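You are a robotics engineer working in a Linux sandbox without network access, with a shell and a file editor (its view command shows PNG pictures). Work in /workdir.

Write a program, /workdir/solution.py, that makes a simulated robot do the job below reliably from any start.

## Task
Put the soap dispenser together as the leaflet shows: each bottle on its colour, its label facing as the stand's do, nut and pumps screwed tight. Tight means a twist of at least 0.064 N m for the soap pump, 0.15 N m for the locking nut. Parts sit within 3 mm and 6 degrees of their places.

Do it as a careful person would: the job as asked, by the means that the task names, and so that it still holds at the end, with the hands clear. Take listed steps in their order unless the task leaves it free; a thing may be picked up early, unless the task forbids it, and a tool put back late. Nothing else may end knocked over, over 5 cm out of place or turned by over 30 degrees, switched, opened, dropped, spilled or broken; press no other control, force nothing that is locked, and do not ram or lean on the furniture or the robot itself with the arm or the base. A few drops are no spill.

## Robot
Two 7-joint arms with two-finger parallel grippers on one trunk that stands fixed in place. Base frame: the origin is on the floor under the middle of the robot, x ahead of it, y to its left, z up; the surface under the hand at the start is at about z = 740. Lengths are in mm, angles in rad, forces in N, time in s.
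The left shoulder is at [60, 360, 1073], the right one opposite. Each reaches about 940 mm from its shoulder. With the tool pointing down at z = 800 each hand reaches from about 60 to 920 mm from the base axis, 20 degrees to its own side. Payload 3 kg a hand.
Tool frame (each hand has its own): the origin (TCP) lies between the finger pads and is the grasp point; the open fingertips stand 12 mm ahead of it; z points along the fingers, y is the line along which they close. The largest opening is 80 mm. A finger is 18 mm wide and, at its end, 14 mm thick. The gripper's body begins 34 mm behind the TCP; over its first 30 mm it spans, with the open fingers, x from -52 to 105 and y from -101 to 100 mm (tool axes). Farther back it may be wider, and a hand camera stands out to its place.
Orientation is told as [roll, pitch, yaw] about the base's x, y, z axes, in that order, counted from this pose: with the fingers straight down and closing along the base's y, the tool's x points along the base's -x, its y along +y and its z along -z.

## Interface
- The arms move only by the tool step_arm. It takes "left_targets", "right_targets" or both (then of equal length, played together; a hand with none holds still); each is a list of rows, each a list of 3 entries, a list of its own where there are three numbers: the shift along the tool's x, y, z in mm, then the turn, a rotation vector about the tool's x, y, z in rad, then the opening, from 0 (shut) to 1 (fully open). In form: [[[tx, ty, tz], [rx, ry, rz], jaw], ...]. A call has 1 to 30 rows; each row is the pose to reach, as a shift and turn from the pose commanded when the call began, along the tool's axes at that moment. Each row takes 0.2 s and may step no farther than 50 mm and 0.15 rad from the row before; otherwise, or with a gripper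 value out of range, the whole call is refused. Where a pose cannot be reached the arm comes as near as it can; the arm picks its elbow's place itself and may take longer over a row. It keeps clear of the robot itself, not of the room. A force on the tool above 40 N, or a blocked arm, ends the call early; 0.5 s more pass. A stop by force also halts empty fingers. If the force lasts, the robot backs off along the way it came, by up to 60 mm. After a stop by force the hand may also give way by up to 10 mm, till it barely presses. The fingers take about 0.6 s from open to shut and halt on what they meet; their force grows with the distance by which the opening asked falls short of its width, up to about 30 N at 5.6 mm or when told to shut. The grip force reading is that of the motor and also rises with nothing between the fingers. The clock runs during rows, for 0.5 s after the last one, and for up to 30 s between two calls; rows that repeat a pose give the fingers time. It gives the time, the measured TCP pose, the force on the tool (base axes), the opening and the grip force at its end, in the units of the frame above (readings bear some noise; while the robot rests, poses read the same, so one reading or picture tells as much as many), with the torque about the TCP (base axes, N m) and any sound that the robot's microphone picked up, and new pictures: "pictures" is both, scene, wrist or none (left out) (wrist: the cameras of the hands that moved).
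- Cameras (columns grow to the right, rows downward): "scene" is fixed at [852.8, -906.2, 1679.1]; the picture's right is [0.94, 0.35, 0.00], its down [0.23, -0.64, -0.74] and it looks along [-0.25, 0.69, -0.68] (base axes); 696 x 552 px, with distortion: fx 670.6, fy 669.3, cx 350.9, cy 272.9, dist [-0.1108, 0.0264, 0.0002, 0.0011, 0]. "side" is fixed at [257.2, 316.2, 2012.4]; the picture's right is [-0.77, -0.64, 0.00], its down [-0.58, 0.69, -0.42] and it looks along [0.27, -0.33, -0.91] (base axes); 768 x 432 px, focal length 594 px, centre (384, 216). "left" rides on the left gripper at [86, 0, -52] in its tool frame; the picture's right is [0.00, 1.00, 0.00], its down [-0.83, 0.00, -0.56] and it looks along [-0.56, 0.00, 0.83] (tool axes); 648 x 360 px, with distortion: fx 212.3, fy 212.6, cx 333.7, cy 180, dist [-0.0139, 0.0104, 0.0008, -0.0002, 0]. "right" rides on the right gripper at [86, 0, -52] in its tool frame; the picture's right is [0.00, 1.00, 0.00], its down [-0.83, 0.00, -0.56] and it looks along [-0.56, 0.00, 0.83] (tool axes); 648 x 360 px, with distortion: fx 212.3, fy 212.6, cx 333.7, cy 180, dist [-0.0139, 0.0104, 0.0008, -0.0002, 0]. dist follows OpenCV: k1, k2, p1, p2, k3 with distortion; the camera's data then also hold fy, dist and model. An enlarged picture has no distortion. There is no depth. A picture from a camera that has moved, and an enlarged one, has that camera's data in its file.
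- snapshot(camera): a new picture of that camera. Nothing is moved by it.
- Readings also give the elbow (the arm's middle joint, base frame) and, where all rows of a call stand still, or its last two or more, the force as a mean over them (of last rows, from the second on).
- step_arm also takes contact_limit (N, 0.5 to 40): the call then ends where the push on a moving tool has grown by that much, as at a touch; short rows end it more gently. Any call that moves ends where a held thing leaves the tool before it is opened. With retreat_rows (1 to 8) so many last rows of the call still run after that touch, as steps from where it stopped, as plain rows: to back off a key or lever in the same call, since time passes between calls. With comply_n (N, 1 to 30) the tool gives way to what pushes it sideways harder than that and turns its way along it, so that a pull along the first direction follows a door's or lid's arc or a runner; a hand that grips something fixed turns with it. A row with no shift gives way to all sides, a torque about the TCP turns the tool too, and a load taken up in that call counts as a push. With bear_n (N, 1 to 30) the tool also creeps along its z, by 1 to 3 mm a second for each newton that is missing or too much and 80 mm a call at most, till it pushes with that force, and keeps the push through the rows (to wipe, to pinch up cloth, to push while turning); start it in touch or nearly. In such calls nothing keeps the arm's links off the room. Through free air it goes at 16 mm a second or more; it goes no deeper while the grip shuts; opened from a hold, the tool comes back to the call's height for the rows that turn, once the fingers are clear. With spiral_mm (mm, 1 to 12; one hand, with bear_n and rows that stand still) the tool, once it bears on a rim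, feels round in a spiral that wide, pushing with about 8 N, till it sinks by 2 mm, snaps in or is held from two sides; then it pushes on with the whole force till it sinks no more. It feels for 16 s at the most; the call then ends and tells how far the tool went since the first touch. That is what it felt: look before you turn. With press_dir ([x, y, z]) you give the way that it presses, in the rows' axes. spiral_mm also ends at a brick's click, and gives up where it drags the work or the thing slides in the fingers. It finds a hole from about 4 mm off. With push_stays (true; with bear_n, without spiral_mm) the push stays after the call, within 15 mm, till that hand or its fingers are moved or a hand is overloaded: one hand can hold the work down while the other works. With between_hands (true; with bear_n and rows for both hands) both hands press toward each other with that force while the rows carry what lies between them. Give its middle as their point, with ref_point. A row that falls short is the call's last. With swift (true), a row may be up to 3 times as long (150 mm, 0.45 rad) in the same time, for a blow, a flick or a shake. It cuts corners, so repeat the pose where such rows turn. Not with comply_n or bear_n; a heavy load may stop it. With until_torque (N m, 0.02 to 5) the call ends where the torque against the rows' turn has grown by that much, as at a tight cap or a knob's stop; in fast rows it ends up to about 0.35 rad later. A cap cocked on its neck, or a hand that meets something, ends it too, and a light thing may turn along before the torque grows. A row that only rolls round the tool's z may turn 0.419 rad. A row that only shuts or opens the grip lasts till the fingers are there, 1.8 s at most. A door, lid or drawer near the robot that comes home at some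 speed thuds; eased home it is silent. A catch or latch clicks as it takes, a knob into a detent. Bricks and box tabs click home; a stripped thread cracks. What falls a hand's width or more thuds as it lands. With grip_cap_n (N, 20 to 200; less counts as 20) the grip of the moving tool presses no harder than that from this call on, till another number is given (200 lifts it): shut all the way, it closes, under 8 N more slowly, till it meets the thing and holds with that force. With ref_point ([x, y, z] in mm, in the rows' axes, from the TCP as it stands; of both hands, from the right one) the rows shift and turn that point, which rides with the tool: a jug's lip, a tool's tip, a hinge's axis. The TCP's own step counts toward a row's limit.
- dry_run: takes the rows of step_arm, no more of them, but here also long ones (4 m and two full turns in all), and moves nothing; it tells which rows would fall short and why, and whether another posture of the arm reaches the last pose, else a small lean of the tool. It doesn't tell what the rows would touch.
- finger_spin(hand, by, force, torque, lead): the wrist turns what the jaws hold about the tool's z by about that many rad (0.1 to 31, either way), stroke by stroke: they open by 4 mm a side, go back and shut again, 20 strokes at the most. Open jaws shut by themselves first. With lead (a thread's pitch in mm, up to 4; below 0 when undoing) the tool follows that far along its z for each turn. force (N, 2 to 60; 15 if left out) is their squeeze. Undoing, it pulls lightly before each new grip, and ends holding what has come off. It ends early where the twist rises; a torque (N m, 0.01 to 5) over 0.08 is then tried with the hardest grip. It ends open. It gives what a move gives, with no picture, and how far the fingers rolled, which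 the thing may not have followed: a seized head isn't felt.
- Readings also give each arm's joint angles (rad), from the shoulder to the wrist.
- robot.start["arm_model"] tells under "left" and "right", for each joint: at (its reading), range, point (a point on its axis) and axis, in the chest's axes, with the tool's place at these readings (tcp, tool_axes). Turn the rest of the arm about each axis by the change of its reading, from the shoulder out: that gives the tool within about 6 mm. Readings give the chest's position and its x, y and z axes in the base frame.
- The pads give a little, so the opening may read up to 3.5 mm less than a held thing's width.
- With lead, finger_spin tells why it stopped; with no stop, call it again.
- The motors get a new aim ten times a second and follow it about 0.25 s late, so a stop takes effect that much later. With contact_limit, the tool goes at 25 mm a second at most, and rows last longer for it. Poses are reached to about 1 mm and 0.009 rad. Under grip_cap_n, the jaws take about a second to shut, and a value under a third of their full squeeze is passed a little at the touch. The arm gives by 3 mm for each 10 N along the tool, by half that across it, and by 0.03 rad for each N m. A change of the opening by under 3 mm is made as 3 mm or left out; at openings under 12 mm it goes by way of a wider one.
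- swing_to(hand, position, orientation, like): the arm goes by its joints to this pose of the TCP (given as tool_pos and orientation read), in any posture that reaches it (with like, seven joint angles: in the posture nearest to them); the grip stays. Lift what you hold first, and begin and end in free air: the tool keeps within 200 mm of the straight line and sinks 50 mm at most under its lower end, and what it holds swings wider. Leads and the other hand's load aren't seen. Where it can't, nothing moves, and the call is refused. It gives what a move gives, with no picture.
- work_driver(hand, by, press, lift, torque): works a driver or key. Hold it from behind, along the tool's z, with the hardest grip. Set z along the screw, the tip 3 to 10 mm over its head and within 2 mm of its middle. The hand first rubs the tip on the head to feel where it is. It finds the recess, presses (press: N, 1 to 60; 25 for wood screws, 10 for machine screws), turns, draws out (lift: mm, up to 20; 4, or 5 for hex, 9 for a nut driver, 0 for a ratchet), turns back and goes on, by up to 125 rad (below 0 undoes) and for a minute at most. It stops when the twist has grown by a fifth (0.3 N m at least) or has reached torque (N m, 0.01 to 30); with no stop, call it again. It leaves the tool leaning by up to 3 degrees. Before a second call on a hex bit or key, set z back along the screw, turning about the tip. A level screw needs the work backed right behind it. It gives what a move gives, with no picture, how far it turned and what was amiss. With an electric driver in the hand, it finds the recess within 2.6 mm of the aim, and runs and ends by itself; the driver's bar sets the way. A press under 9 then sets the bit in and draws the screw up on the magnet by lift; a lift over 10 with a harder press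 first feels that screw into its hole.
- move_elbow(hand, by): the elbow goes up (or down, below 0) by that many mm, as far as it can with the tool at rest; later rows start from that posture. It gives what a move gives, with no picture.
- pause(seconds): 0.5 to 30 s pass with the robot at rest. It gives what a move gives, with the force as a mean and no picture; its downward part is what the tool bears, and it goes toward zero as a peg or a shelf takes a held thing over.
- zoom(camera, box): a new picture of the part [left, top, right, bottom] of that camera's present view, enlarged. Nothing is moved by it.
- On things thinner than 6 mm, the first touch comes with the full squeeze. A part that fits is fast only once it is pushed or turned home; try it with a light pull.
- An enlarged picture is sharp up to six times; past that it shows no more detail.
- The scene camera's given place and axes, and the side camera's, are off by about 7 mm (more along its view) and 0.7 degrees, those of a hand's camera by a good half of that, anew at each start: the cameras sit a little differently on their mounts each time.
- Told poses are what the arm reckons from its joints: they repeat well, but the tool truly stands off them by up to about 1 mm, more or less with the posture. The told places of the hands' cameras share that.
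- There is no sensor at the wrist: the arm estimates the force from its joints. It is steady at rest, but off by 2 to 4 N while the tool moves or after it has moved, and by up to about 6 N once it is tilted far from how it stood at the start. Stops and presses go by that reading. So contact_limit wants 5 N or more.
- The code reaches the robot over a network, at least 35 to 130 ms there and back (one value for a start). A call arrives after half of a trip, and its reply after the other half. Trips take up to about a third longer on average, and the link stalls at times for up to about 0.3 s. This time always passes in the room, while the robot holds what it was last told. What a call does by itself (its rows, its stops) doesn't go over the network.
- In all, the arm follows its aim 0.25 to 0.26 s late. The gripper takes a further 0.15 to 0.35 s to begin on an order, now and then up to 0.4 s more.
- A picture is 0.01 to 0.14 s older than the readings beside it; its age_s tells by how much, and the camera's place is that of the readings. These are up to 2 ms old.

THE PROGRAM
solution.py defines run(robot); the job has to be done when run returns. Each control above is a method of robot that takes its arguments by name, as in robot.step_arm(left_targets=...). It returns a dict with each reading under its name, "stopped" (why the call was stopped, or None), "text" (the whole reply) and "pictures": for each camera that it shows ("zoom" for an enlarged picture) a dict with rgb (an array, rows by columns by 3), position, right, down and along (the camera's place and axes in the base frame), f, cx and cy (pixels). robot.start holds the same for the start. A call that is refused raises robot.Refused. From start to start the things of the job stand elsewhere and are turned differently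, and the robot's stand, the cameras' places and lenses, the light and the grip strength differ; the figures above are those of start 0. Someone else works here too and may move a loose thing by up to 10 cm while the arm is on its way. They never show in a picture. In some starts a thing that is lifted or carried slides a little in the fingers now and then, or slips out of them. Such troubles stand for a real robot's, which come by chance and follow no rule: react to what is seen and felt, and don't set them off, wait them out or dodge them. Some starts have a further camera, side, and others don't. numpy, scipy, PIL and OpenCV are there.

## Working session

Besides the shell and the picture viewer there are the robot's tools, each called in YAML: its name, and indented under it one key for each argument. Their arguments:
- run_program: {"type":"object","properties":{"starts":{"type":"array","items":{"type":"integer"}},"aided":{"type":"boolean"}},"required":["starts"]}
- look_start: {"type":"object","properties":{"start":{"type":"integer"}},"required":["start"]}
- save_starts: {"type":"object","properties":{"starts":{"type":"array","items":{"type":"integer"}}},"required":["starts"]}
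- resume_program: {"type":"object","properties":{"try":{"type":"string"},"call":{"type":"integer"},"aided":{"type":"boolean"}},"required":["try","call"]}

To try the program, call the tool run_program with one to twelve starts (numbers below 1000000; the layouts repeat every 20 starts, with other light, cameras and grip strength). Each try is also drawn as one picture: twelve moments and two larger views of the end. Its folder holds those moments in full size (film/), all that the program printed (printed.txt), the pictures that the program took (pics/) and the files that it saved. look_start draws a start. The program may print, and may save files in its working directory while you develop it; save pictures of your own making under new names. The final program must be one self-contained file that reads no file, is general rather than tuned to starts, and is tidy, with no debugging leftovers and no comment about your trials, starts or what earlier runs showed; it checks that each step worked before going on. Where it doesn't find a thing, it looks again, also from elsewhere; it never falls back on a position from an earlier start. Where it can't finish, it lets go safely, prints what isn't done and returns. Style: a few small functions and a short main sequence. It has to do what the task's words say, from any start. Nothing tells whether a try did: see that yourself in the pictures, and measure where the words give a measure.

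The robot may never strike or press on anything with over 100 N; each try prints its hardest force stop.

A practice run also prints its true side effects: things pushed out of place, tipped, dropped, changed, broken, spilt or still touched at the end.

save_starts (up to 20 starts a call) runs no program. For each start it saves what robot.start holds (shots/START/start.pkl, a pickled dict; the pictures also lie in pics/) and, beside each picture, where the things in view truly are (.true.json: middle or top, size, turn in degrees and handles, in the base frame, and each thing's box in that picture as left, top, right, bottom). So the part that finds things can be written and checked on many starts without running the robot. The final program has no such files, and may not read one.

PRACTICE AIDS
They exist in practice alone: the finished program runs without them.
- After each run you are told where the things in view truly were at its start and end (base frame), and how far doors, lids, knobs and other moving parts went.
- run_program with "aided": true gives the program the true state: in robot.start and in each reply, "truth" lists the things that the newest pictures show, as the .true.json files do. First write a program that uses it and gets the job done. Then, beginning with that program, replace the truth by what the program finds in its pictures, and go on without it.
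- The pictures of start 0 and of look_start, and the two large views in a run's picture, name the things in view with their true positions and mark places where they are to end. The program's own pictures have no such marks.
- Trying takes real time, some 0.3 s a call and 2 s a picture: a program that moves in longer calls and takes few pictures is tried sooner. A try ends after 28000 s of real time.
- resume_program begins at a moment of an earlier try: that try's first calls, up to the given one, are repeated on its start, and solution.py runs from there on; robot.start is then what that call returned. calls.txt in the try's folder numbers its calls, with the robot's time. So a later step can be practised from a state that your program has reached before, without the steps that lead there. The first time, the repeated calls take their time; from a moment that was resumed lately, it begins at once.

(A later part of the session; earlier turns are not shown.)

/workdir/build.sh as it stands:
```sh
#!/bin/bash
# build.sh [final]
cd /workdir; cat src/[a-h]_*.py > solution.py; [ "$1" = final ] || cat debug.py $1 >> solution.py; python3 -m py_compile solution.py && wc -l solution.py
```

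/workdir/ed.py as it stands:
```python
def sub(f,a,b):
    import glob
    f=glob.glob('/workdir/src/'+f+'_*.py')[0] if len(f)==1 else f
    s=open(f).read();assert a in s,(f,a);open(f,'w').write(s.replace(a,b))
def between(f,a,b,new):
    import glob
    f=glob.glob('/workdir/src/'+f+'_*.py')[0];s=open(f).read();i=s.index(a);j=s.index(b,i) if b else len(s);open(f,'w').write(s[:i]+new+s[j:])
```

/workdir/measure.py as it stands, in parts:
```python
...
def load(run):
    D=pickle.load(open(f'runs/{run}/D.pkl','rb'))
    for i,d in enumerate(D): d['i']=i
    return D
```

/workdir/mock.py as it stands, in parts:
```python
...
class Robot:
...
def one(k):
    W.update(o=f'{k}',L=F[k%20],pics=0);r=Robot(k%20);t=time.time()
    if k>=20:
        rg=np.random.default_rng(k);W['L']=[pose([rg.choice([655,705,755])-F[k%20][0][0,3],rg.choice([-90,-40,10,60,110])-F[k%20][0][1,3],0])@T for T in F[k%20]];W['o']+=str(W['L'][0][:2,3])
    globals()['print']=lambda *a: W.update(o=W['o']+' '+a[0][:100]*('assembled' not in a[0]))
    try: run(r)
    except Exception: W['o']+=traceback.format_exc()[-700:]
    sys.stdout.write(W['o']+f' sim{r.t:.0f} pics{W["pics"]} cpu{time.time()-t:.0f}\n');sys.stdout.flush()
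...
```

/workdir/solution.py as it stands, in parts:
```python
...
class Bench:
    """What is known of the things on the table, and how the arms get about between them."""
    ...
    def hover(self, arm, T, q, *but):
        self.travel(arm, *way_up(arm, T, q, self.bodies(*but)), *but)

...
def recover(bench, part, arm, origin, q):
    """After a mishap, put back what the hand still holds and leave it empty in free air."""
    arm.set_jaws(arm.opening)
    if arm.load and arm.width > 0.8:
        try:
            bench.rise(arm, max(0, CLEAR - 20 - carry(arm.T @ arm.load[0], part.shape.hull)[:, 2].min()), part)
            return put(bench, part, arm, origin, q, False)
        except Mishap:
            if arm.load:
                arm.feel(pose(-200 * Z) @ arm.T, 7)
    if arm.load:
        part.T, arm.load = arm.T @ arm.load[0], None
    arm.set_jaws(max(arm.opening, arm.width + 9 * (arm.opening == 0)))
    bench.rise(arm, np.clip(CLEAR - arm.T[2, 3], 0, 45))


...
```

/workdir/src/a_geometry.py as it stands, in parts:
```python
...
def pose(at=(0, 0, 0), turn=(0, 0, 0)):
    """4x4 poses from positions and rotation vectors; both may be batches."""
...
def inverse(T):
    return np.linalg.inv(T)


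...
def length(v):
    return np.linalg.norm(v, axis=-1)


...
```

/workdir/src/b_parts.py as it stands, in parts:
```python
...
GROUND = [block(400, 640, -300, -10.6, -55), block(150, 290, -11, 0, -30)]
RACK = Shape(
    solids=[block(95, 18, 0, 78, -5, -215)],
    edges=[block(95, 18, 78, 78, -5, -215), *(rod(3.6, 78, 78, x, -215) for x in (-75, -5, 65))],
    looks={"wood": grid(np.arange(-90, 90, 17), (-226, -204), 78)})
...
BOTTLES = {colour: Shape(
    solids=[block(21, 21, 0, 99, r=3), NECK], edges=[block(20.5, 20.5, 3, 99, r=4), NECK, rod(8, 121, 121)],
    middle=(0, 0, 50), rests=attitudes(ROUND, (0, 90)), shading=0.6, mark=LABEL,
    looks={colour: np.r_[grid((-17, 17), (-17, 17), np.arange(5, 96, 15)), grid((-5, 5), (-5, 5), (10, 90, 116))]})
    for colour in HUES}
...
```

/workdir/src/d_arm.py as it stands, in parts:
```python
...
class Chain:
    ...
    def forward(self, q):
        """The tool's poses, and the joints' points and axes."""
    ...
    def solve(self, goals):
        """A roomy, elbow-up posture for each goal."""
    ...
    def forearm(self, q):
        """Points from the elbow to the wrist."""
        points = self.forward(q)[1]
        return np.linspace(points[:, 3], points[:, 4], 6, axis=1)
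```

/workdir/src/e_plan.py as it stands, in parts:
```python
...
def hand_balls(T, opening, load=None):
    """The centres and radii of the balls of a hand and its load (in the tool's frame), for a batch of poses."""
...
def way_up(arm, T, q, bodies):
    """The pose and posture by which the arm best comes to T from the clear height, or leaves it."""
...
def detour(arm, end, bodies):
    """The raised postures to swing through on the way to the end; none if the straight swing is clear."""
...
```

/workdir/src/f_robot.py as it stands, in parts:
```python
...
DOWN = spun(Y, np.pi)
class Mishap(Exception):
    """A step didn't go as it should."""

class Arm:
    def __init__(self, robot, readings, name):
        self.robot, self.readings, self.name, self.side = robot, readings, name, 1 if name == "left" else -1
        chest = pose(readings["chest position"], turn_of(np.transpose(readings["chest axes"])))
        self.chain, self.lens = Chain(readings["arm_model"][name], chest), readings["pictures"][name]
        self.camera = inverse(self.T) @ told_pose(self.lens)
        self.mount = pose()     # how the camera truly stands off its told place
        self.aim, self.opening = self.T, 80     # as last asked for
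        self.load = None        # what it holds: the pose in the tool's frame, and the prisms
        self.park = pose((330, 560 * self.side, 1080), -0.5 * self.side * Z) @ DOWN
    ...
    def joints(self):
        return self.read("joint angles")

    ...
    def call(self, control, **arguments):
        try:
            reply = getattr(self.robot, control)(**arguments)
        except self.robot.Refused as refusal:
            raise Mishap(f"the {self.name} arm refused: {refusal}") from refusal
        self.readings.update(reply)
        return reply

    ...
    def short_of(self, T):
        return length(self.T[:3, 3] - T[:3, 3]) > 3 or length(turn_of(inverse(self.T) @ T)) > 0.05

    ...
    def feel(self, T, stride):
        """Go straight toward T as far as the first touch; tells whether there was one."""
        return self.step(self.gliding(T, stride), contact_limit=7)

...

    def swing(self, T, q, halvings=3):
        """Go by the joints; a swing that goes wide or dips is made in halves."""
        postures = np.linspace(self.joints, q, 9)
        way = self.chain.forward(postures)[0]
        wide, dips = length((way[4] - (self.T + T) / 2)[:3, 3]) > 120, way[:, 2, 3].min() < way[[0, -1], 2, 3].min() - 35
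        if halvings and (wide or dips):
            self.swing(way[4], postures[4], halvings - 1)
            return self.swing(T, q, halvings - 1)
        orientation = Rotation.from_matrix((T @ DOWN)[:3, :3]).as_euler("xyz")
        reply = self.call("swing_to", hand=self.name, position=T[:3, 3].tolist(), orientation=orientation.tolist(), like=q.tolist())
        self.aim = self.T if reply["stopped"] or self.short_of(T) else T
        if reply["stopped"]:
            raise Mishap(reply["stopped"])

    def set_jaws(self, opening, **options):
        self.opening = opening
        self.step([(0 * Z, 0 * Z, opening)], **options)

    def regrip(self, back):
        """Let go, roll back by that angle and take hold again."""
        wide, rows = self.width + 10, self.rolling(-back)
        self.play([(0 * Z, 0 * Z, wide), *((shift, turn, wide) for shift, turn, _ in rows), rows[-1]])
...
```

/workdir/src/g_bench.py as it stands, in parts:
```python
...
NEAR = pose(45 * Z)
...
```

```bash
cd /workdir && grep -c "REFUSED" runs/0{31,33,36,37,45,46}*/log.txt | grep -v ':0' | tr '\n' ' '; echo; for s in 141 128 101; do grep -h -B22 "REFUSED" runs/046_start$s/log.txt | grep "plan.*stage\|swing" | tr -s ' ' | cut -c1-200; echo; done; cat t50.py; sed -n 1,80p mock.py
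```

```text
runs/031_start61/log.txt:1 runs/046_start101/log.txt:1 runs/046_start128/log.txt:1 runs/046_start141/log.txt:1 
244 . 203 l swing 0 [542.3 110.8 968.7] e [ 0.4 -0.1 0.6] F [ 1.2 -1.1 0.2] Tz -0.07 w 51.0 g0 j7 0.5
244 plan green bottle stage 36 cpu 0.2 left w42 tilt26>65 off[0. 0. 0. 0. 0. 0.] cost 7.6 to [375.1 130.5 790. ] tilt0 yaw-164
247 . 206 l swing 0 [ 539. 238.6 1062. ] e [ 0.3 -0.3 -0.5] F [ 0.4 -1. 0. ] Tz -0.22 w 51.0 g0 j7 0.8
249 . 207 l swing 0 [ 523. 371.2 1055.8] e [-0.2 -0.6 -0.2] F [-0.4 -0.2 1.2] Tz -0.1 w 51.0 g0 j7 1.2
251 . 208 l swing 0 [505. 478.8 950.2] e [-0.1 -0.5 0.6] F [ 1. -2. -0.3] Tz -0.03 w 51.0 g0 j7 1.6
263 REFUSED swing_to the left arm refused: it found no way there; nothing moved

177 . 152 l swing 0 [ 556.4 262.5 1066.4] e [-0.4 -0.3 0. ] F [1.5 1.2 1.6] Tz 0.05 w 51.0 g0 j7 -1.5
179 . 155 l swing 0 [ 653.6 171.8 1066.6] e [ 0.6 -0.3 0.2] F [-1.2 0.4 2.2] Tz -0.24 w 51.0 g0 j7 -2.6
181 . 158 l swing 0 [ 623.2 106.7 1096.8] e [-0.4 -0.5 0.3] F [-0.6 0.8 2. ] Tz -0.18 w 51.0 g0 j7 -3.0
183 . 159 l swing 0 [ 596.6 51.5 1067. ] e [-0.8 -0.7 0.6] F [ 0. -0.3 2.1] Tz 0.05 w 51.0 g0 j7 -3.4
183 plan green bottle stage 48 cpu 0.2 right w42 tilt16>75 off[0. 0. 0. 0. 0. 0.] cost 7.7 to [415.8 199.8 790. ] tilt0 yaw-3
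191 . 163 l swing 0 [ 329.9 559.8 1080.3] e [-0.1 -0.2 0.3] F [-1.5 -0.7 3.5] Tz -0.11 w 51.0 g0 j7 -1.1
194 . 164 r swing 0 [ 537.6 -277.1 1044.6] e [-0. 0.2 0.3] F [ 0. -0.7 -0.6] Tz 0.04 w 50.7 g0 j7 -0.2
196 . 165 r swing 0 [389.8 157.8 948.9] e [-0.5 0.3 0.1] F [ 0.4 0. -0.5] Tz 0.11 w 50.7 g0 j7 0.7
209 REFUSED swing_to the right arm refused: it found no way there; nothing moved

257 . 206 l swing 0 [543. 109.5 968.9] e [ 0.5 -0.2 0.3] F [ 0. 0.5 -1.4] Tz -0.26 w 51.1 g0 j7 0.5
257 plan green bottle stage 36 cpu 0.2 left w42 tilt26>65 off[0. 0. 0. 0. 0. 0.] cost 7.7 to [ 375.3 -250.2 790. ] tilt0 yaw-131
260 . 209 l swing 0 [ 541.1 245.2 1062.1] e [ 0.1 -0. -0.4] F [1.5 0. 1.4] Tz -0.23 w 51.1 g0 j7 0.8
262 . 210 l swing 0 [ 522.1 377.3 1055.6] e [ 0. -0.6 -0.3] F [-1.8 -2.4 2.2] Tz -0.3 w 51.1 g0 j7 1.0
264 . 211 l swing 0 [493.1 479.3 949.5] e [ 0.2 -0.2 0.1] F [ 0.9 -0.8 1. ] Tz -0.28 w 51.1 g0 j7 1.3
276 REFUSED swing_to the left arm refused: it found no way there; nothing moved

from mock import *
from types import SimpleNamespace as N
np.set_printoptions(precision=2)
ch=Robot(14).ch['right'];a=np.array([.497,.258,-.084,2.47,.391,.176,-1.962]);b=np.array([.737,.382,-.325,2.41,.309,.099,-2.007])
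line=a+np.outer(np.arange(0,12,.1),b-a);T=ch.forward(line)[0];k=length(T[:,:3,3]-(650,-2,1021)).argmin();end=line[k];print(end,T[k,:3,3])
S=pose((655,60,BOARD));sh=STAND
for y,c in zip(PLACES,BOTTLES.values()): sh=sh.joined(c,pose((0,y,10.4)))
for y in PLACES[:2]: sh=sh.joined(PUMP,pose((0,y,41.4)))
B=[(S,GROUND),(S,RACK.solids),(S,sh.solids),(F[14][1],LEAFLET.solids)]
load=inverse(T[k])@pose(T[k,:3,3]-88*Z),PUMP.solids
for q0 in np.array([[-2.162,.353,2.093,2.758,-.143,.237,-.571],[-1.887,.447,1.847,2.618,-.606,.532,-3.259],[-2.6,.5,2.4,2.7,0,.5,1]]):
    arm=N(joints=q0,chain=ch,name='right',balls=lambda T:hand_balls(T,29,load))
    try: R=[q0,*detour(arm,end,B),end]
    except Mishap as e: print('refused');continue
    for u,v in zip(R,R[1:]):
        T=ch.forward(np.linspace(u,v,40))[0];print('  ',v,T[-1,:3,3].round(),'risk %.0f low %.0f'%(risk(*arm.balls(T),B).max(),T[:,2,3].min()),'tilt %.0f'%np.degrees(np.arccos(-T[-1,2,2])))
    print()
"""kinematic mock: perfect perception, tests planning logic"""
import os
os.environ['OPENBLAS_NUM_THREADS']='1'
import time,sys,pickle,glob,traceback
for f in sorted(glob.glob('src/[a-h]_*.py')): exec(compile(open(f).read(),f,'exec'))
np.set_printoptions(suppress=True,linewidth=200,precision=1)
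F=pickle.load(open('found.pkl','rb'));W={}
class Robot:
    class Refused(Exception): pass
    def __init__(s,k):
        s.start=pickle.load(open(f'shots/{k}/start.pkl','rb'));s.t=0
        s.ch={n:Chain(s.start['arm_model'][n],pose(s.start['chest position'])) for n in('left','right')}
        s.q={n:np.array(s.start[n+'_joint angles']) for n in s.ch};s.w={n:80 for n in s.ch};s.tz=0
    def reply(s,stopped=None):
        r=dict(stopped=stopped,text='',time_s=s.t)
        for n in s.ch:
            T=s.ch[n].forward(s.q[n][None])[0][0]
            r.update({n+'_tool_pos':T[:3,3],n+'_orientation':Rotation.from_matrix((T@DOWN)[:3,:3]).as_euler('xyz'),n+'_joint angles':s.q[n],n+'_grip_width':s.w[n],n+'_torque':[0,0,s.tz],n+'_contact_force':[0,0,0]})
        return r
    def swing_to(s,hand,position,orientation,like):
        b=W['b'];a=b.arms[hand=='right']
        q,room=s.ch[hand].follow(np.array([like]),(pose(position,Rotation.from_euler('xyz',orientation).as_rotvec())@DOWN)[None],20)
        if room[0]<0: raise s.Refused('reach')
        T=s.ch[hand].forward(np.linspace(s.q[hand],q[0],30))[0];P=T[:,:3,3]
        r=risk(*a.balls(T),b.bodies(*[W.get('p')]*bool(a.load))+b.arms[hand=='left'].bodies()).max()
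        u=unit(P[-1]-P[0]);dev=length(np.cross(P-P[0],u)).max();sink=min(P[0,2],P[-1,2])-P[:,2].min()
        if r>20 or dev>200 or sink>50: W['o']+=f' SWING(r{r:.0f},d{dev:.0f},s{sink:.0f})'+(f' {hand} {P[0]}>{P[-1]} z{T[0,:3,2]} '+str([int(risk(*a.balls(T),[x]).max()) for x in b.bodies()+b.arms[hand=='left'].bodies()])+str(risk(*a.balls(T),b.bodies()).argmax())+' '.join(f.name for f in traceback.extract_stack()[-7:-2]))*('V' in os.environ)
        s.q[hand]=q[0];s.t+=3;return s.reply()
    def step_arm(s,left_targets=None,right_targets=None,**k):
        n='left' if left_targets else 'right';rows=left_targets or right_targets;T0=s.ch[n].forward(s.q[n][None])[0][0];s.t+=.7
        assert len(rows)<=30
        if 'contact_limit' in k and s.w[n] and rows[0][2]==0: rows=rows[:-1] or rows
        for sh,tu,j in rows:
            T=T0@pose(sh,tu);q,room=s.ch[n].follow(s.q[n][None],T[None],5);s.q[n]=q[0];s.t+=.2
            w=j*80 or W['w'];s.t+=1.*(w!=s.w[n]);s.w[n]=w
            if j: s.tz=0
            if len(rows)==1 and abs(tu[2]-.06)<1e-6: s.tz=.4
        if room[0]<-.01: W['o']+=f' SHORT({-room[0]*300:.0f})'+(f' {n} {T0[:3,3]}>{T[:3,3]} z{T[:3,2]} q{q[0]} '+' '.join(f.name for f in traceback.extract_stack()[-8:-3]))*('V' in os.environ)
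        return s.reply()
    def finger_spin(s,hand,by,torque,force): s.w[hand]=38;return s.reply('the twist at the wrist rose to the torque asked for')
    def zoom(s,camera,box):
        W['pics']+=1;return dict(s.reply(),pictures={'zoom':s.start['pictures'][camera]})
def survey(s):
    W['b']=s;L=W['L'];s.board=L[0].copy();s.board[2,3]=BOARD;s.stand.T=s.board;s.stand.lost=False
    for t,T in zip(s.things[1:],L[1:]): t.T=s.grounded(t,T);t.lost=False
    list(s.stations());return []
Bench.survey=survey
Evidence.at=lambda s,c,p:-abs(p[:,1]-W['b'].board[1,3]-PLACES[list(HUES).index(c)])
def align(shape,views,placed,slack,*a): return np.zeros(len(slack)),.7
def fit(shape,T,*a): return T,.7
def orient(shape,T,*a): return T,1
def spot(s,t,*a): W['o']+=' SEARCH'*t.lost;t.lost=False;return True
Bench.spot=spot
_take,_screw,_withdraw=take,screw,withdraw
def take(b,p,arm,g,*a):
    W.update(w=g.width,p=p);W['o']+=f' {p.name.replace("locking ","")[:2]}:{arm.name[0]}{g.width:.0f}/{np.degrees(np.arccos(-(p.T@g.taking)[2,2].clip(-1,1))):.0f}'+'*'*int(g.off[0]!=0);return _take(b,p,arm,g,*a)
def screw(b,p):
    seat=b.seat(p)
    W.update(w=THREADS[p.shape].width,seat=seat[2,3]+THREADS[p.shape].height,end=seat);W['o']+='|';return _screw(b,p)
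def withdraw(b,p,*a):
    p.T=W.pop('end') if 'end' in W else b.grounded(p,p.T);return _withdraw(b,p,*a)
_push=push
def push(b,p,m):
    W['o']+=f' PUSH{m.arm.name[0]}{m.grip.opening:.0f}{(m.goal-p.T)[:2,3].round().astype(int).tolist()}c{m.cost:.0f}';return _push(b,p,m)
_mi=Mishap.__init__
def mi(s,*a): _mi(s,*a);W['o']+=f' MISHAP({a[0][:40]})'
Mishap.__init__=mi
def one(k):
    W.update(o=f'{k}',L=F[k%20],pics=0);r=Robot(k%20);t=time.time()
    if k>=20:
        rg=np.random.default_rng(k);W['L']=[pose([rg.choice([655,705,755])-F[k%20][0][0,3],rg.choice([-90,-40,10,60,110])-F[k%20][0][1,3],0])@T for T in F[k%20]];W['o']+=str(W['L'][0][:2,3])
    globals()['print']=lambda *a: W.update(o=W['o']+' '+a[0][:100]*('assembled' not in a[0]))
    try: run(r)
    except Exception: W['o']+=traceback.format_exc()[-700:]
    sys.stdout.write(W['o']+f' sim{r.t:.0f} pics{W["pics"]} cpu{time.time()-t:.0f}\n');sys.stdout.flush()
if __name__=='__main__':
    from multiprocessing import Pool
    Pool(2).map(one,[int(a) for a in sys.argv[1:]] or range(20),1)
```

```bash
cd /workdir && cat > t52.py <<'E'
from mock import *
from types import SimpleNamespace as N
np.set_printoptions(precision=2)
for run,k,hand,v,goal,yaw in (('141',1,'left',107,(375.1,130.5,740),-164),('128',8,'right',87,(415.8,199.8,740),-3),('101',1,'left',107,(375.3,-250.2,740),-131)):
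    D=pickle.load(open(f'runs/046_start{run}/V.pkl','rb'));d=D['views'][v];S=D['stand']
    ch=Robot(k).ch[hand];q0=ch.solve(d['tool'][None])[0][0];load=d['load'],BOTTLES['green'].solids
    B=[(S,GROUND),(S,RACK.solids),d['stand'][:2]]
    arm=N(joints=q0,chain=ch,name=hand,balls=lambda T:hand_balls(T,42,load))
    T=pose(goal,np.radians(yaw)*Z)@inverse(load[0]);q=ch.solve(T[None])[0][0]
    T,q=way_up(arm,NEAR@T,q,B)
    R=[q0,*detour(arm,q,B),q];print(run,np.array(R),ch.low,ch.high,sep='\n')
    for u,w in zip(R,R[1:]):
        W_=ch.forward(np.linspace(u,w,9))[0];print(W_[:,:3,3].round().T,'wide',length((W_[4]-(W_[0]+W_[-1])/2)[:3,3]),'z',W_[-1,:3,2])
E
python3 t52.py
```

```text
141
[[ 1.5   0.71 -1.62  2.45  0.36  0.84  1.43]
 [ 1.26 -0.33 -1.43  1.95  0.4   2.02  1.11]
 [ 0.64 -0.3  -0.53  2.1   0.5   1.85  0.78]
 [ 0.2   0.19  0.12  2.12  0.55  1.84  0.46]]
[-2.86 -1.73 -2.86  0.62 -2.86 -0.58 -3.65]
[2.86 1.73 2.86 3.04 2.86 2.6  2.08]
[[ 506.  504.  502.  499.  495.  488.  479.  465.  446.]
 [ 478.  448.  418.  389.  366.  351.  345.  350.  367.]
 [ 960.  953.  957.  974. 1001. 1038. 1082. 1129. 1178.]] wide 89.98078980100894 z [-0.57 -0.65 -0.5 ]
[[ 446.  443.  439.  435.  431.  426.  420.  415.  409.]
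 [ 367.  350.  332.  314.  296.  278.  261.  243.  225.]
 [1178. 1185. 1191. 1196. 1199. 1201. 1201. 1200. 1197.]] wide 12.338606147228296 z [-0.56 -0.5  -0.66]
[[ 409.  409.  409.  408.  405.  401.  395.  388.  379.]
 [ 225.  210.  196.  183.  171.  160.  150.  141.  131.]
 [1197. 1176. 1154. 1130. 1106. 1082. 1058. 1036. 1015.]] wide 13.771959318510037 z [-0.87 -0.25 -0.42]
128
[[ 1.06  0.23 -0.05  2.15 -0.22  0.52  0.72]
 [ 1.67  0.43 -0.47  1.95 -1.43  1.05 -0.85]]
[-2.86 -1.73 -2.86  0.62 -2.86 -0.58 -3.65]
[2.86 1.73 2.86 3.04 2.86 2.6  2.08]
[[ 390.  384.  383.  386.  391.  398.  405.  410.  412.]
 [ 157.  156.  155.  155.  156.  161.  169.  182.  200.]
 [ 961.  951.  944.  941.  944.  953.  967.  988. 1014.]] wide 49.721681683205155 z [ 0.96 -0.05 -0.26]
101
[[-0.27 -0.16  0.09  2.61 -0.72  0.64  1.76]
 [ 0.53  0.5   0.39  1.77  1.14  1.07  1.04]]
[-2.86 -1.73 -2.86  0.62 -2.86 -0.58 -3.65]
[2.86 1.73 2.86 3.04 2.86 2.6  2.08]
[[ 492.  526.  549.  558.  552.  529.  491.  439.  377.]
 [ 477.  411.  332.  241.  141.   38.  -64. -161. -248.]
 [ 959.  956.  952.  948.  947.  952.  964.  985. 1015.]] wide 126.52087355088852 z [-0.59 -0.68 -0.43]
```

```bash
cd /workdir && python3 - <<'E'
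from ed import *
sub('f','''class Arm:
''','''class Refusal(Mishap):
    """The robot has turned a call down, and nothing has moved."""


class Arm:
''')
sub('f','raise Mishap(f"the {self.name} arm refused','raise Refusal(f"the {self.name} arm refused')
between('f','    def swing(self, T, q, halvings=3):','    def set_jaws(','''    def swing(self, T, q, halvings=3):
        """Go by the joints; a swing that goes wide, dips or is refused is made in halves."""
        postures = np.linspace(self.joints, q, 9)
        way = self.chain.forward(postures)[0]
        wide, dips = length((way[4] - (self.T + T) / 2)[:3, 3]) > 120, way[:, 2, 3].min() < way[[0, -1], 2, 3].min() - 35
        if not halvings:
            return self.swing_whole(T, q)
        if not (wide or dips):
            with suppress(Refusal):
                return self.swing_whole(T, q)
        self.swing(way[4], postures[4], halvings - 1)
        return self.swing(T, q, halvings - 1)

    def swing_whole(self, T, q):
        orientation = Rotation.from_matrix((T @ DOWN)[:3, :3]).as_euler("xyz")
        reply = self.call("swing_to", hand=self.name, position=T[:3, 3].tolist(), orientation=orientation.tolist(), like=q.tolist())
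        self.aim = self.T if reply["stopped"] or self.short_of(T) else T
        if reply["stopped"]:
            raise Mishap(reply["stopped"])

''')
sub('h','''        except Mishap:
            if arm.load:
                arm.feel(pose(-200 * Z) @ arm.T, 7)
''','''        except Mishap:
            arm.set_jaws(arm.opening)
            if arm.load and arm.width > 0.8:
                arm.feel(pose(-200 * Z) @ arm.T, 7)
''')
E
sed -n '/def swing(/,/def set_jaws/p' src/f_robot.py | tail -12
cat > mkprobe.py <<'E'
import pickle
C={}
for run,hand,v,goal,yaw in (('141','left',107,(375.1,130.5,740),-164),('128','right',87,(415.8,199.8,740),-3),('101','left',107,(375.3,-250.2,740),-131)):
    D=pickle.load(open(f'runs/046_start{run}/V.pkl','rb'));d=D['views'][v]
    C[run]=(hand,d['tool'][:3,3].tolist(),D['stand'].tolist(),d['load'].tolist(),goal,yaw)
open('probe.py','w').write('C='+repr(C)+'''
_sw=Arm.swing_whole
def sw(s,T,q):
    print('try',s.joints.round(2).tolist(),q.round(2).tolist(),T[:3,3],end=' ')
    try: _sw(s,T,q);print('ok',s.joints.round(2).tolist())
    except Refusal: print('REFUSED');raise
Arm.swing_whole=sw
def run(robot):
    b=Bench(robot)
    hand,at,S,load,goal,yaw=min(C.values(),key=lambda c:length(b.arms[c[0]=='right'].T[:3,3]-c[1]))
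    arm=b.arms[hand=='right'];b.board=b.stand.T=np.array(S);b.stand.lost=False;arm.opening=0;arm.load=np.array(load),BOTTLES['green'].solids
    T=pose(goal,np.radians(yaw)*Z)@inverse(arm.load[0])
    try: b.hover(arm,NEAR@T,arm.chain.solve(T[None])[0][0])
    except Mishap as e: print(e)
''')
E
python3 mkprobe.py && ./build.sh probe.py
```

```text
                return self.swing_whole(T, q)
        self.swing(way[4], postures[4], halvings - 1)
        return self.swing(T, q, halvings - 1)

    def swing_whole(self, T, q):
        orientation = Rotation.from_matrix((T @ DOWN)[:3, :3]).as_euler("xyz")
        reply = self.call("swing_to", hand=self.name, position=T[:3, 3].tolist(), orientation=orientation.tolist(), like=q.tolist())
        self.aim = self.T if reply["stopped"] or self.short_of(T) else T
        if reply["stopped"]:
            raise Mishap(reply["stopped"])

    def set_jaws(self, opening, **options):
1788 solution.py
```

resume_program:
  try: "046_start141"
  call: 217

```text
start 141: the program crashed; ended at 263 s after 0 calls; force stops 0; side effects: wj bottle is still touched; picture: runs/047_start141/film.png
truly, at the start (base frame, mm): yellow dispenser bottle middle [754.0, 143.0, 811.0], turned 128.0 degrees; blue dispenser bottle middle [696.0, 482.0, 761.0], turned -168.0 degrees; green dispenser bottle middle [875.0, 344.0, 763.0], turned -107.0 degrees; locking bar middle [535.0, 110.0, 758.0], turned -90.0 degrees; soap pump middle [762.0, -188.0, 764.0], turned -160.0 degrees; soap pump middle [617.0, -182.0, 764.0], turned -119.0 degrees; soap pump middle [400.0, -48.0, 753.0], turned 35.0 degrees; locking nut middle [482.0, -172.0, 759.0], turned -168.0 degrees; dispenser work board middle [625.0, 110.0, 784.0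], turned -90.0 degrees; dispenser stand middle [655.0, 110.0, 813.0], turned -90.0 degrees
truly, at the end (base frame, mm): yellow dispenser bottle middle [655.0, 172.0, 821.0], turned -90.0 degrees; blue dispenser bottle middle [655.0, 110.0, 821.0], turned -91.0 degrees; green dispenser bottle middle [499.0, 497.0, 956.0], turned -164.0 degrees; locking bar middle [535.0, 110.0, 758.0], turned -90.0 degrees; soap pump middle [762.0, -188.0, 764.0], turned -160.0 degrees; soap pump middle [617.0, -182.0, 764.0], turned -119.0 degrees; soap pump middle [400.0, -48.0, 753.0], turned 35.0 degrees; locking nut middle [482.0, -172.0, 759.0], turned -168.0 degrees; dispenser stand middle [655.0, 110.0, 813.0], turned -90.0 degrees
Traceback (most recent call last):
  File "solution.py", line 1783, in run
    b=Bench(robot)
  File "solution.py", line 1742, in g
    r = f(*a, **k); _S['cpu'] = _time.process_time() - t
  File "solution.py", line 1108, in __init__
    self.arms = [Arm(robot, readings, name) for name in ("left", "right")]
                 ~~~^^^^^^^^^^^^^^^^^^^^^^^
  File "solution.py", line 919, in __init__
    self.chain, self.lens = Chain(readings["arm_model"][name], chest), readings["pictures"][name]
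                                                                       ~~~~~~~~~~~~~~~~~~~~^^^^^^
KeyError: 'left'
```

resume_program:
  try: "046_start128"
  call: 174

```text
start 128: the program crashed; ended at 209 s after 0 calls; force stops 0; side effects: wj bottle is still touched; picture: runs/048_start128/film.png
truly, at the start (base frame, mm): yellow dispenser bottle middle [561.0, 248.0, 811.0], turned -1.0 degrees; blue dispenser bottle middle [671.0, 241.0, 811.0], turned 94.0 degrees; green dispenser bottle middle [521.0, 180.0, 811.0], turned 112.0 degrees; locking bar middle [506.0, -82.0, 758.0], turned 116.0 degrees; soap pump middle [812.0, -142.0, 754.0], turned 57.0 degrees; soap pump middle [581.0, -328.0, 764.0], turned 110.0 degrees; soap pump middle [629.0, -238.0, 812.0], turned 11.0 degrees; locking nut middle [788.0, -283.0, 748.0], turned 49.0 degrees; dispenser work board middle [625.0, -40.0, 784.0], turned -90.0 degrees; soap dispenser leaflet middle [899.0, 71.0, 873.0], turned -91.0 degrees; dispenser stand middle [655.0, -40.0, 813.0], turned -90.0 degrees
truly, at the end (base frame, mm): yellow dispenser bottle middle [656.0, 21.0, 821.0], turned -90.0 degrees; blue dispenser bottle middle [656.0, -41.0, 821.0], turned -90.0 degrees; green dispenser bottle middle [406.0, 166.0, 956.0], turned 118.0 degrees; locking bar middle [506.0, -82.0, 758.0], turned 116.0 degrees; soap pump middle [812.0, -142.0, 754.0], turned 57.0 degrees; soap pump middle [581.0, -328.0, 764.0], turned 110.0 degrees; soap pump middle [629.0, -237.0, 812.0], turned 11.0 degrees; locking nut middle [788.0, -283.0, 748.0], turned 49.0 degrees; dispenser stand middle [655.0, -40.0, 813.0], turned -90.0 degrees; dispenser work board middle [625.0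, -40.0, 784.0], turned -90.0 degrees
Traceback (most recent call last):
  File "solution.py", line 1783, in run
    b=Bench(robot)
  File "solution.py", line 1742, in g
    r = f(*a, **k); _S['cpu'] = _time.process_time() - t
  File "solution.py", line 1108, in __init__
    self.arms = [Arm(robot, readings, name) for name in ("left", "right")]
                 ~~~^^^^^^^^^^^^^^^^^^^^^^^
  File "solution.py", line 919, in __init__
    self.chain, self.lens = Chain(readings["arm_model"][name], chest), readings["pictures"][name]
                                                                       ~~~~~~~~~~~~~~~~~~~~^^^^^^
KeyError: 'left'
```

```bash
cd /workdir && sed -i "s/^    b=Bench(robot)/    robot.start['pictures']={n:robot.snapshot(camera=n)['pictures'][n] for n in('left','right')};b=Bench(robot)/" mkprobe.py && python3 mkprobe.py && ./build.sh probe.py
```

```text
1788 solution.py
```

resume_program:
  try: "046_start141"
  call: 217

```text
start 141: the program ran to its end; ended at 270 s after 7 calls; force stops 0; side effects: wj bottle is still touched; picture: runs/049_start141/film.png
truly, at the start (base frame, mm): yellow dispenser bottle middle [754.0, 143.0, 811.0], turned 128.0 degrees; blue dispenser bottle middle [696.0, 482.0, 761.0], turned -168.0 degrees; green dispenser bottle middle [875.0, 344.0, 763.0], turned -107.0 degrees; locking bar middle [535.0, 110.0, 758.0], turned -90.0 degrees; soap pump middle [762.0, -188.0, 764.0], turned -160.0 degrees; soap pump middle [617.0, -182.0, 764.0], turned -119.0 degrees; soap pump middle [400.0, -48.0, 753.0], turned 35.0 degrees; locking nut middle [482.0, -172.0, 759.0], turned -168.0 degrees; dispenser work board middle [625.0, 110.0, 784.0], turned -90.0 degrees; dispenser stand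 middle [655.0, 110.0, 813.0], turned -90.0 degrees
truly, at the end (base frame, mm): yellow dispenser bottle middle [655.0, 172.0, 821.0], turned -90.0 degrees; blue dispenser bottle middle [655.0, 110.0, 821.0], turned -91.0 degrees; green dispenser bottle middle [374.0, 130.0, 996.0], turned 107.0 degrees; locking bar middle [535.0, 110.0, 758.0], turned -90.0 degrees; soap pump middle [762.0, -188.0, 764.0], turned -160.0 degrees; soap pump middle [617.0, -182.0, 764.0], turned -119.0 degrees; soap pump middle [400.0, -48.0, 753.0], turned 35.0 degrees; locking nut middle [482.0, -172.0, 759.0], turned -168.0 degrees; dispenser work board middle [625.0, 110.0, 784.0], turned -90.0 degrees; dispenser stand middle [655.0, 110.0, 813.0], turned -90.0 degrees
try [1.52, 0.53, -1.65, 2.46, 0.12, 0.8, 1.6] [1.19, -0.2, -1.33, 2.11, 0.19, 1.72, 1.22] [ 455.9  371.1 1078.3] REFUSED
try [1.52, 0.53, -1.65, 2.46, 0.12, 0.8, 1.6] [1.36, 0.17, -1.49, 2.29, 0.16, 1.26, 1.41] [483.6 406.9 967.2] ok [1.35, 0.16, -1.49, 2.29, 0.16, 1.26, 1.42]
try [1.35, 0.16, -1.49, 2.29, 0.16, 1.26, 1.42] [1.19, -0.2, -1.33, 2.11, 0.19, 1.72, 1.22] [ 455.9  371.1 1078.3] ok [1.13, -0.16, -1.28, 2.1, 0.22, 1.73, 1.18]
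try [1.13, -0.16, -1.28, 2.1, 0.22, 1.73, 1.18] [0.64, -0.15, -0.52, 2.18, 0.39, 1.76, 0.84] [ 415.9  235.6 1096.6] ok [0.62, -0.15, -0.51, 2.18, 0.39, 1.76, 0.84]
try [0.62, -0.15, -0.51, 2.18, 0.39, 1.76, 0.84] [0.2, 0.19, 0.12, 2.12, 0.55, 1.85, 0.46] [ 378.5  131.5 1014.9] ok [0.19, 0.18, 0.13, 2.12, 0.55, 1.84, 0.47]
```

resume_program:
  try: "046_start128"
  call: 174

```text
start 128: the program ran to its end; ended at 214 s after 9 calls; force stops 0; side effects: wj bottle is still touched; picture: runs/050_start128/film.png
truly, at the start (base frame, mm): yellow dispenser bottle middle [561.0, 248.0, 811.0], turned -1.0 degrees; blue dispenser bottle middle [671.0, 241.0, 811.0], turned 94.0 degrees; green dispenser bottle middle [521.0, 180.0, 811.0], turned 112.0 degrees; locking bar middle [506.0, -82.0, 758.0], turned 116.0 degrees; soap pump middle [812.0, -142.0, 754.0], turned 57.0 degrees; soap pump middle [581.0, -328.0, 764.0], turned 110.0 degrees; soap pump middle [629.0, -238.0, 812.0], turned 11.0 degrees; locking nut middle [788.0, -283.0, 748.0], turned 49.0 degrees; dispenser work board middle [625.0, -40.0, 784.0], turned -90.0 degrees; soap dispenser leaflet middle [899.0, 71.0, 873.0], turned -91.0 degrees; dispenser stand middle [655.0, -40.0, 813.0], turned -90.0 degrees
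truly, at the end (base frame, mm): yellow dispenser bottle middle [656.0, 21.0, 821.0], turned -90.0 degrees; blue dispenser bottle middle [656.0, -41.0, 821.0], turned -90.0 degrees; green dispenser bottle middle [412.0, 187.0, 968.0], turned -102.0 degrees; locking bar middle [506.0, -82.0, 758.0], turned 116.0 degrees; soap pump middle [812.0, -142.0, 754.0], turned 57.0 degrees; soap pump middle [581.0, -328.0, 764.0], turned 110.0 degrees; soap pump middle [629.0, -237.0, 812.0], turned 11.0 degrees; locking nut middle [788.0, -283.0, 748.0], turned 49.0 degrees; dispenser stand middle [655.0, -40.0, 813.0], turned -90.0 degrees; dispenser work board middle [625.0, -40.0, 784.0], turned -90.0 degrees
try [1.11, 0.23, -0.1, 2.15, -0.2, 0.52, 0.7] [1.67, 0.43, -0.47, 1.95, -1.43, 1.05, -0.85] [ 411.7  200.  1014. ] REFUSED
try [1.11, 0.23, -0.1, 2.15, -0.2, 0.52, 0.7] [1.39, 0.33, -0.29, 2.05, -0.81, 0.79, -0.08] [390.2 156.5 945.1] ok [1.35, 0.33, -0.24, 2.05, -0.83, 0.79, -0.07]
try [1.35, 0.33, -0.24, 2.05, -0.83, 0.79, -0.07] [1.67, 0.43, -0.47, 1.95, -1.43, 1.05, -0.85] [ 411.7  200.  1014. ] REFUSED
try [1.35, 0.33, -0.24, 2.05, -0.83, 0.79, -0.07] [1.51, 0.38, -0.36, 2.0, -1.13, 0.92, -0.46] [405.  169.7 967.4] ok [1.47, 0.38, -0.31, 2.0, -1.15, 0.94, -0.44]
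try [1.47, 0.38, -0.31, 2.0, -1.15, 0.94, -0.44] [1.67, 0.43, -0.47, 1.95, -1.43, 1.05, -0.85] [ 411.7  200.  1014. ] REFUSED
try [1.47, 0.38, -0.31, 2.0, -1.15, 0.94, -0.44] [1.57, 0.41, -0.39, 1.97, -1.29, 0.99, -0.65] [410.4 182.7 987. ] ok [1.51, 0.4, -0.32, 1.97, -1.31, 1.02, -0.64]
try [1.51, 0.4, -0.32, 1.97, -1.31, 1.02, -0.64] [1.67, 0.43, -0.47, 1.95, -1.43, 1.05, -0.85] [ 411.7  200.  1014. ] REFUSED
the right arm refused: it found no way there; nothing moved
```

```bash
cd /workdir && cat > t53.py <<'E'
from mock import *
import mock
np.set_printoptions(precision=0)
ch=Robot(8).ch['right']
for q in ([1.11, 0.23, -0.1, 2.15, -0.2, 0.52, 0.7],[1.51, 0.4, -0.32, 1.97, -1.31, 1.02, -0.64],[1.67, 0.43, -0.47, 1.95, -1.43, 1.05, -0.85],[1.52, 0.53, -1.65, 2.46, 0.12, 0.8, 1.6]):
    P=ch.forward(np.array([q]))[1][0];print(P[[0,1,3,4,6]].tolist().__repr__()[:0],P[[1,3,4,6]].round().tolist(),length((P-(60,360,0))[:,:2])[[3,4,6]],length(ch.forearm(np.array([q]))[0][:,:2]).min().round())
l=Robot(8).ch['left'];P=l.forward(l.solve((pose((330,560,1080),-.5*Z)@DOWN)[None])[0])[1][0];print('park',P.round().tolist())
rec=[]
_r=Robot.reply
def reply(s,*a):
    for n,sd in(('left',-1),('right',1)):
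        f=s.ch[n].forearm(s.q[n][None])[0];rec.append((length((f-(60,360*sd,0))[:,:2]).min(),length(f[:,:2]).min(),length((f[-1]-(60,-360*sd,0))[:2])))
    return _r(s,*a)
Robot.reply=reply
import io,contextlib
def job(k):
    rec.clear()
    with contextlib.redirect_stdout(io.StringIO()): one(k)
    return np.min(rec,0)
from multiprocessing import Pool
r=np.array(Pool(2).map(job,range(20),1));sys.stdout.write(str(r.T)+'\n')
E
python3 t53.py
```

```text
 [[60.0, -360.0, 1073.0], [135.0, -227.0, 1362.0], [312.0, 46.0, 1141.0], [368.0, 141.0, 1058.0]] [592. 403. 378.] 237.0
 [[60.0, -360.0, 1073.0], [98.0, -167.0, 1334.0], [238.0, 134.0, 1123.0], [320.0, 194.0, 1029.0]] [528. 287. 308.] 161.0
 [[60.0, -360.0, 1073.0], [78.0, -159.0, 1330.0], [224.0, 144.0, 1126.0], [315.0, 206.0, 1042.0]] [519. 271. 298.] 141.0
 [[60.0, -360.0, 1073.0], [150.0, -210.0, 1349.0], [447.0, -371.0, 1149.0], [519.0, -437.0, 1050.0]] [577. 827. 920.] 258.0
park [[60.0, 360.0, 1073.0], [60.0, 360.0, 1073.0], [-101.0, 242.0, 1318.0], [-49.0, 280.0, 1370.0], [259.0, 508.0, 1287.0], [259.0, 508.0, 1287.0], [330.0, 560.0, 1180.0]]
[[336. 334. 403. 354. 365. 336. 374. 464. 417. 374. 419. 309. 383. 357. 393. 333. 314. 411. 394. 287.]
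 [171. 217. 251. 219. 196. 216.  60. 258. 249. 161. 183. 165. 229. 189. 248. 187. 190. 228.  66. 159.]
 [248. 248. 248. 248. 248. 248. 248. 248. 248. 248. 248. 248. 248. 248. 248. 248. 248. 248. 248. 248.]]
```

View /workdir/runs/050_start128/film.png

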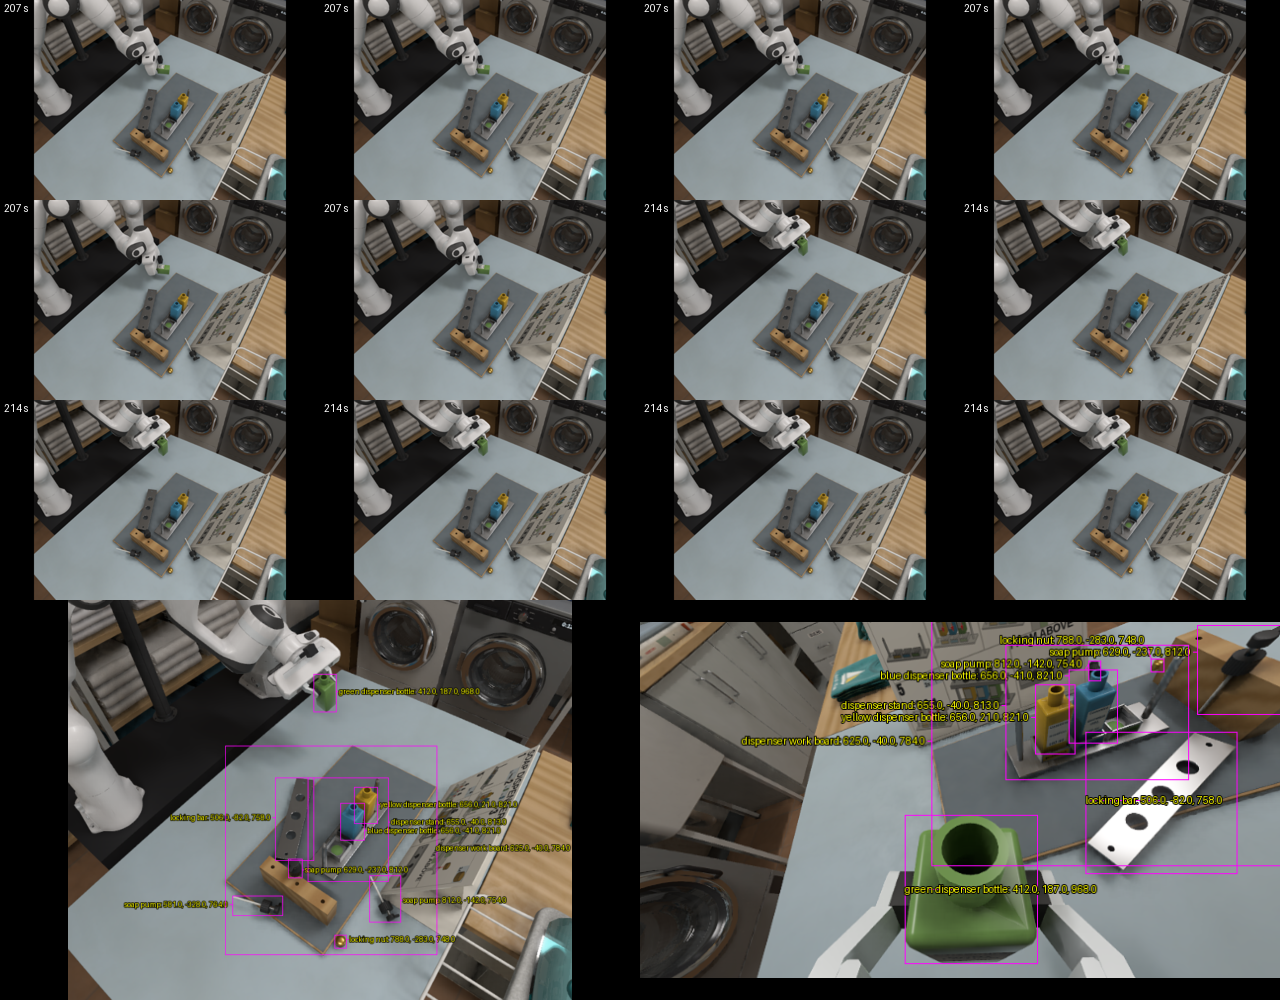

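```bash
cd /workdir && timeout 400 python3 mock.py | grep -c "MISHAP\|SWING\|SHORT\|Stopped\|Traceback"; ./build.sh final && cp solution.py bak/final_051.py && rm -rf bak/src_051 && cp -r src bak/src_051 && python3 -m pyflakes solution.py 2>&1 | head; grep -n "open(\|pickle\|_log" solution.py | head; sed -n 1,30p solution.py
```

```text
0
1700 solution.py
python3.13: No module named pyflakes
"""Assemble the soap dispenser: bottles, locking bar, nut, pumps. Lengths in mm, angles in rad."""
from contextlib import suppress
from dataclasses import dataclass, field, replace
from functools import cached_property
from itertools import permutations
from typing import Callable

import cv2
import numpy as np
from scipy.spatial.transform import Rotation

# ---------------------------------------------------------------- geometry

X, Y, Z = np.eye(3)


def pose(at=(0, 0, 0), turn=(0, 0, 0)):
    """4x4 poses from positions and rotation vectors; both may be batches."""
    at, turn = np.broadcast_arrays(np.array(at, float), np.array(turn, float))
    T = np.zeros(at.shape[:-1] + (4, 4))
    T[..., :3, :3] = Rotation.from_rotvec(turn.reshape(-1, 3).copy()).as_matrix().reshape(at.shape + (3,))
    T[..., :3, 3], T[..., 3, 3] = at, 1
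    return T


def spun(axis, angle):
    return pose(turn=np.multiply.outer(angle, axis))


def inverse(T):
```

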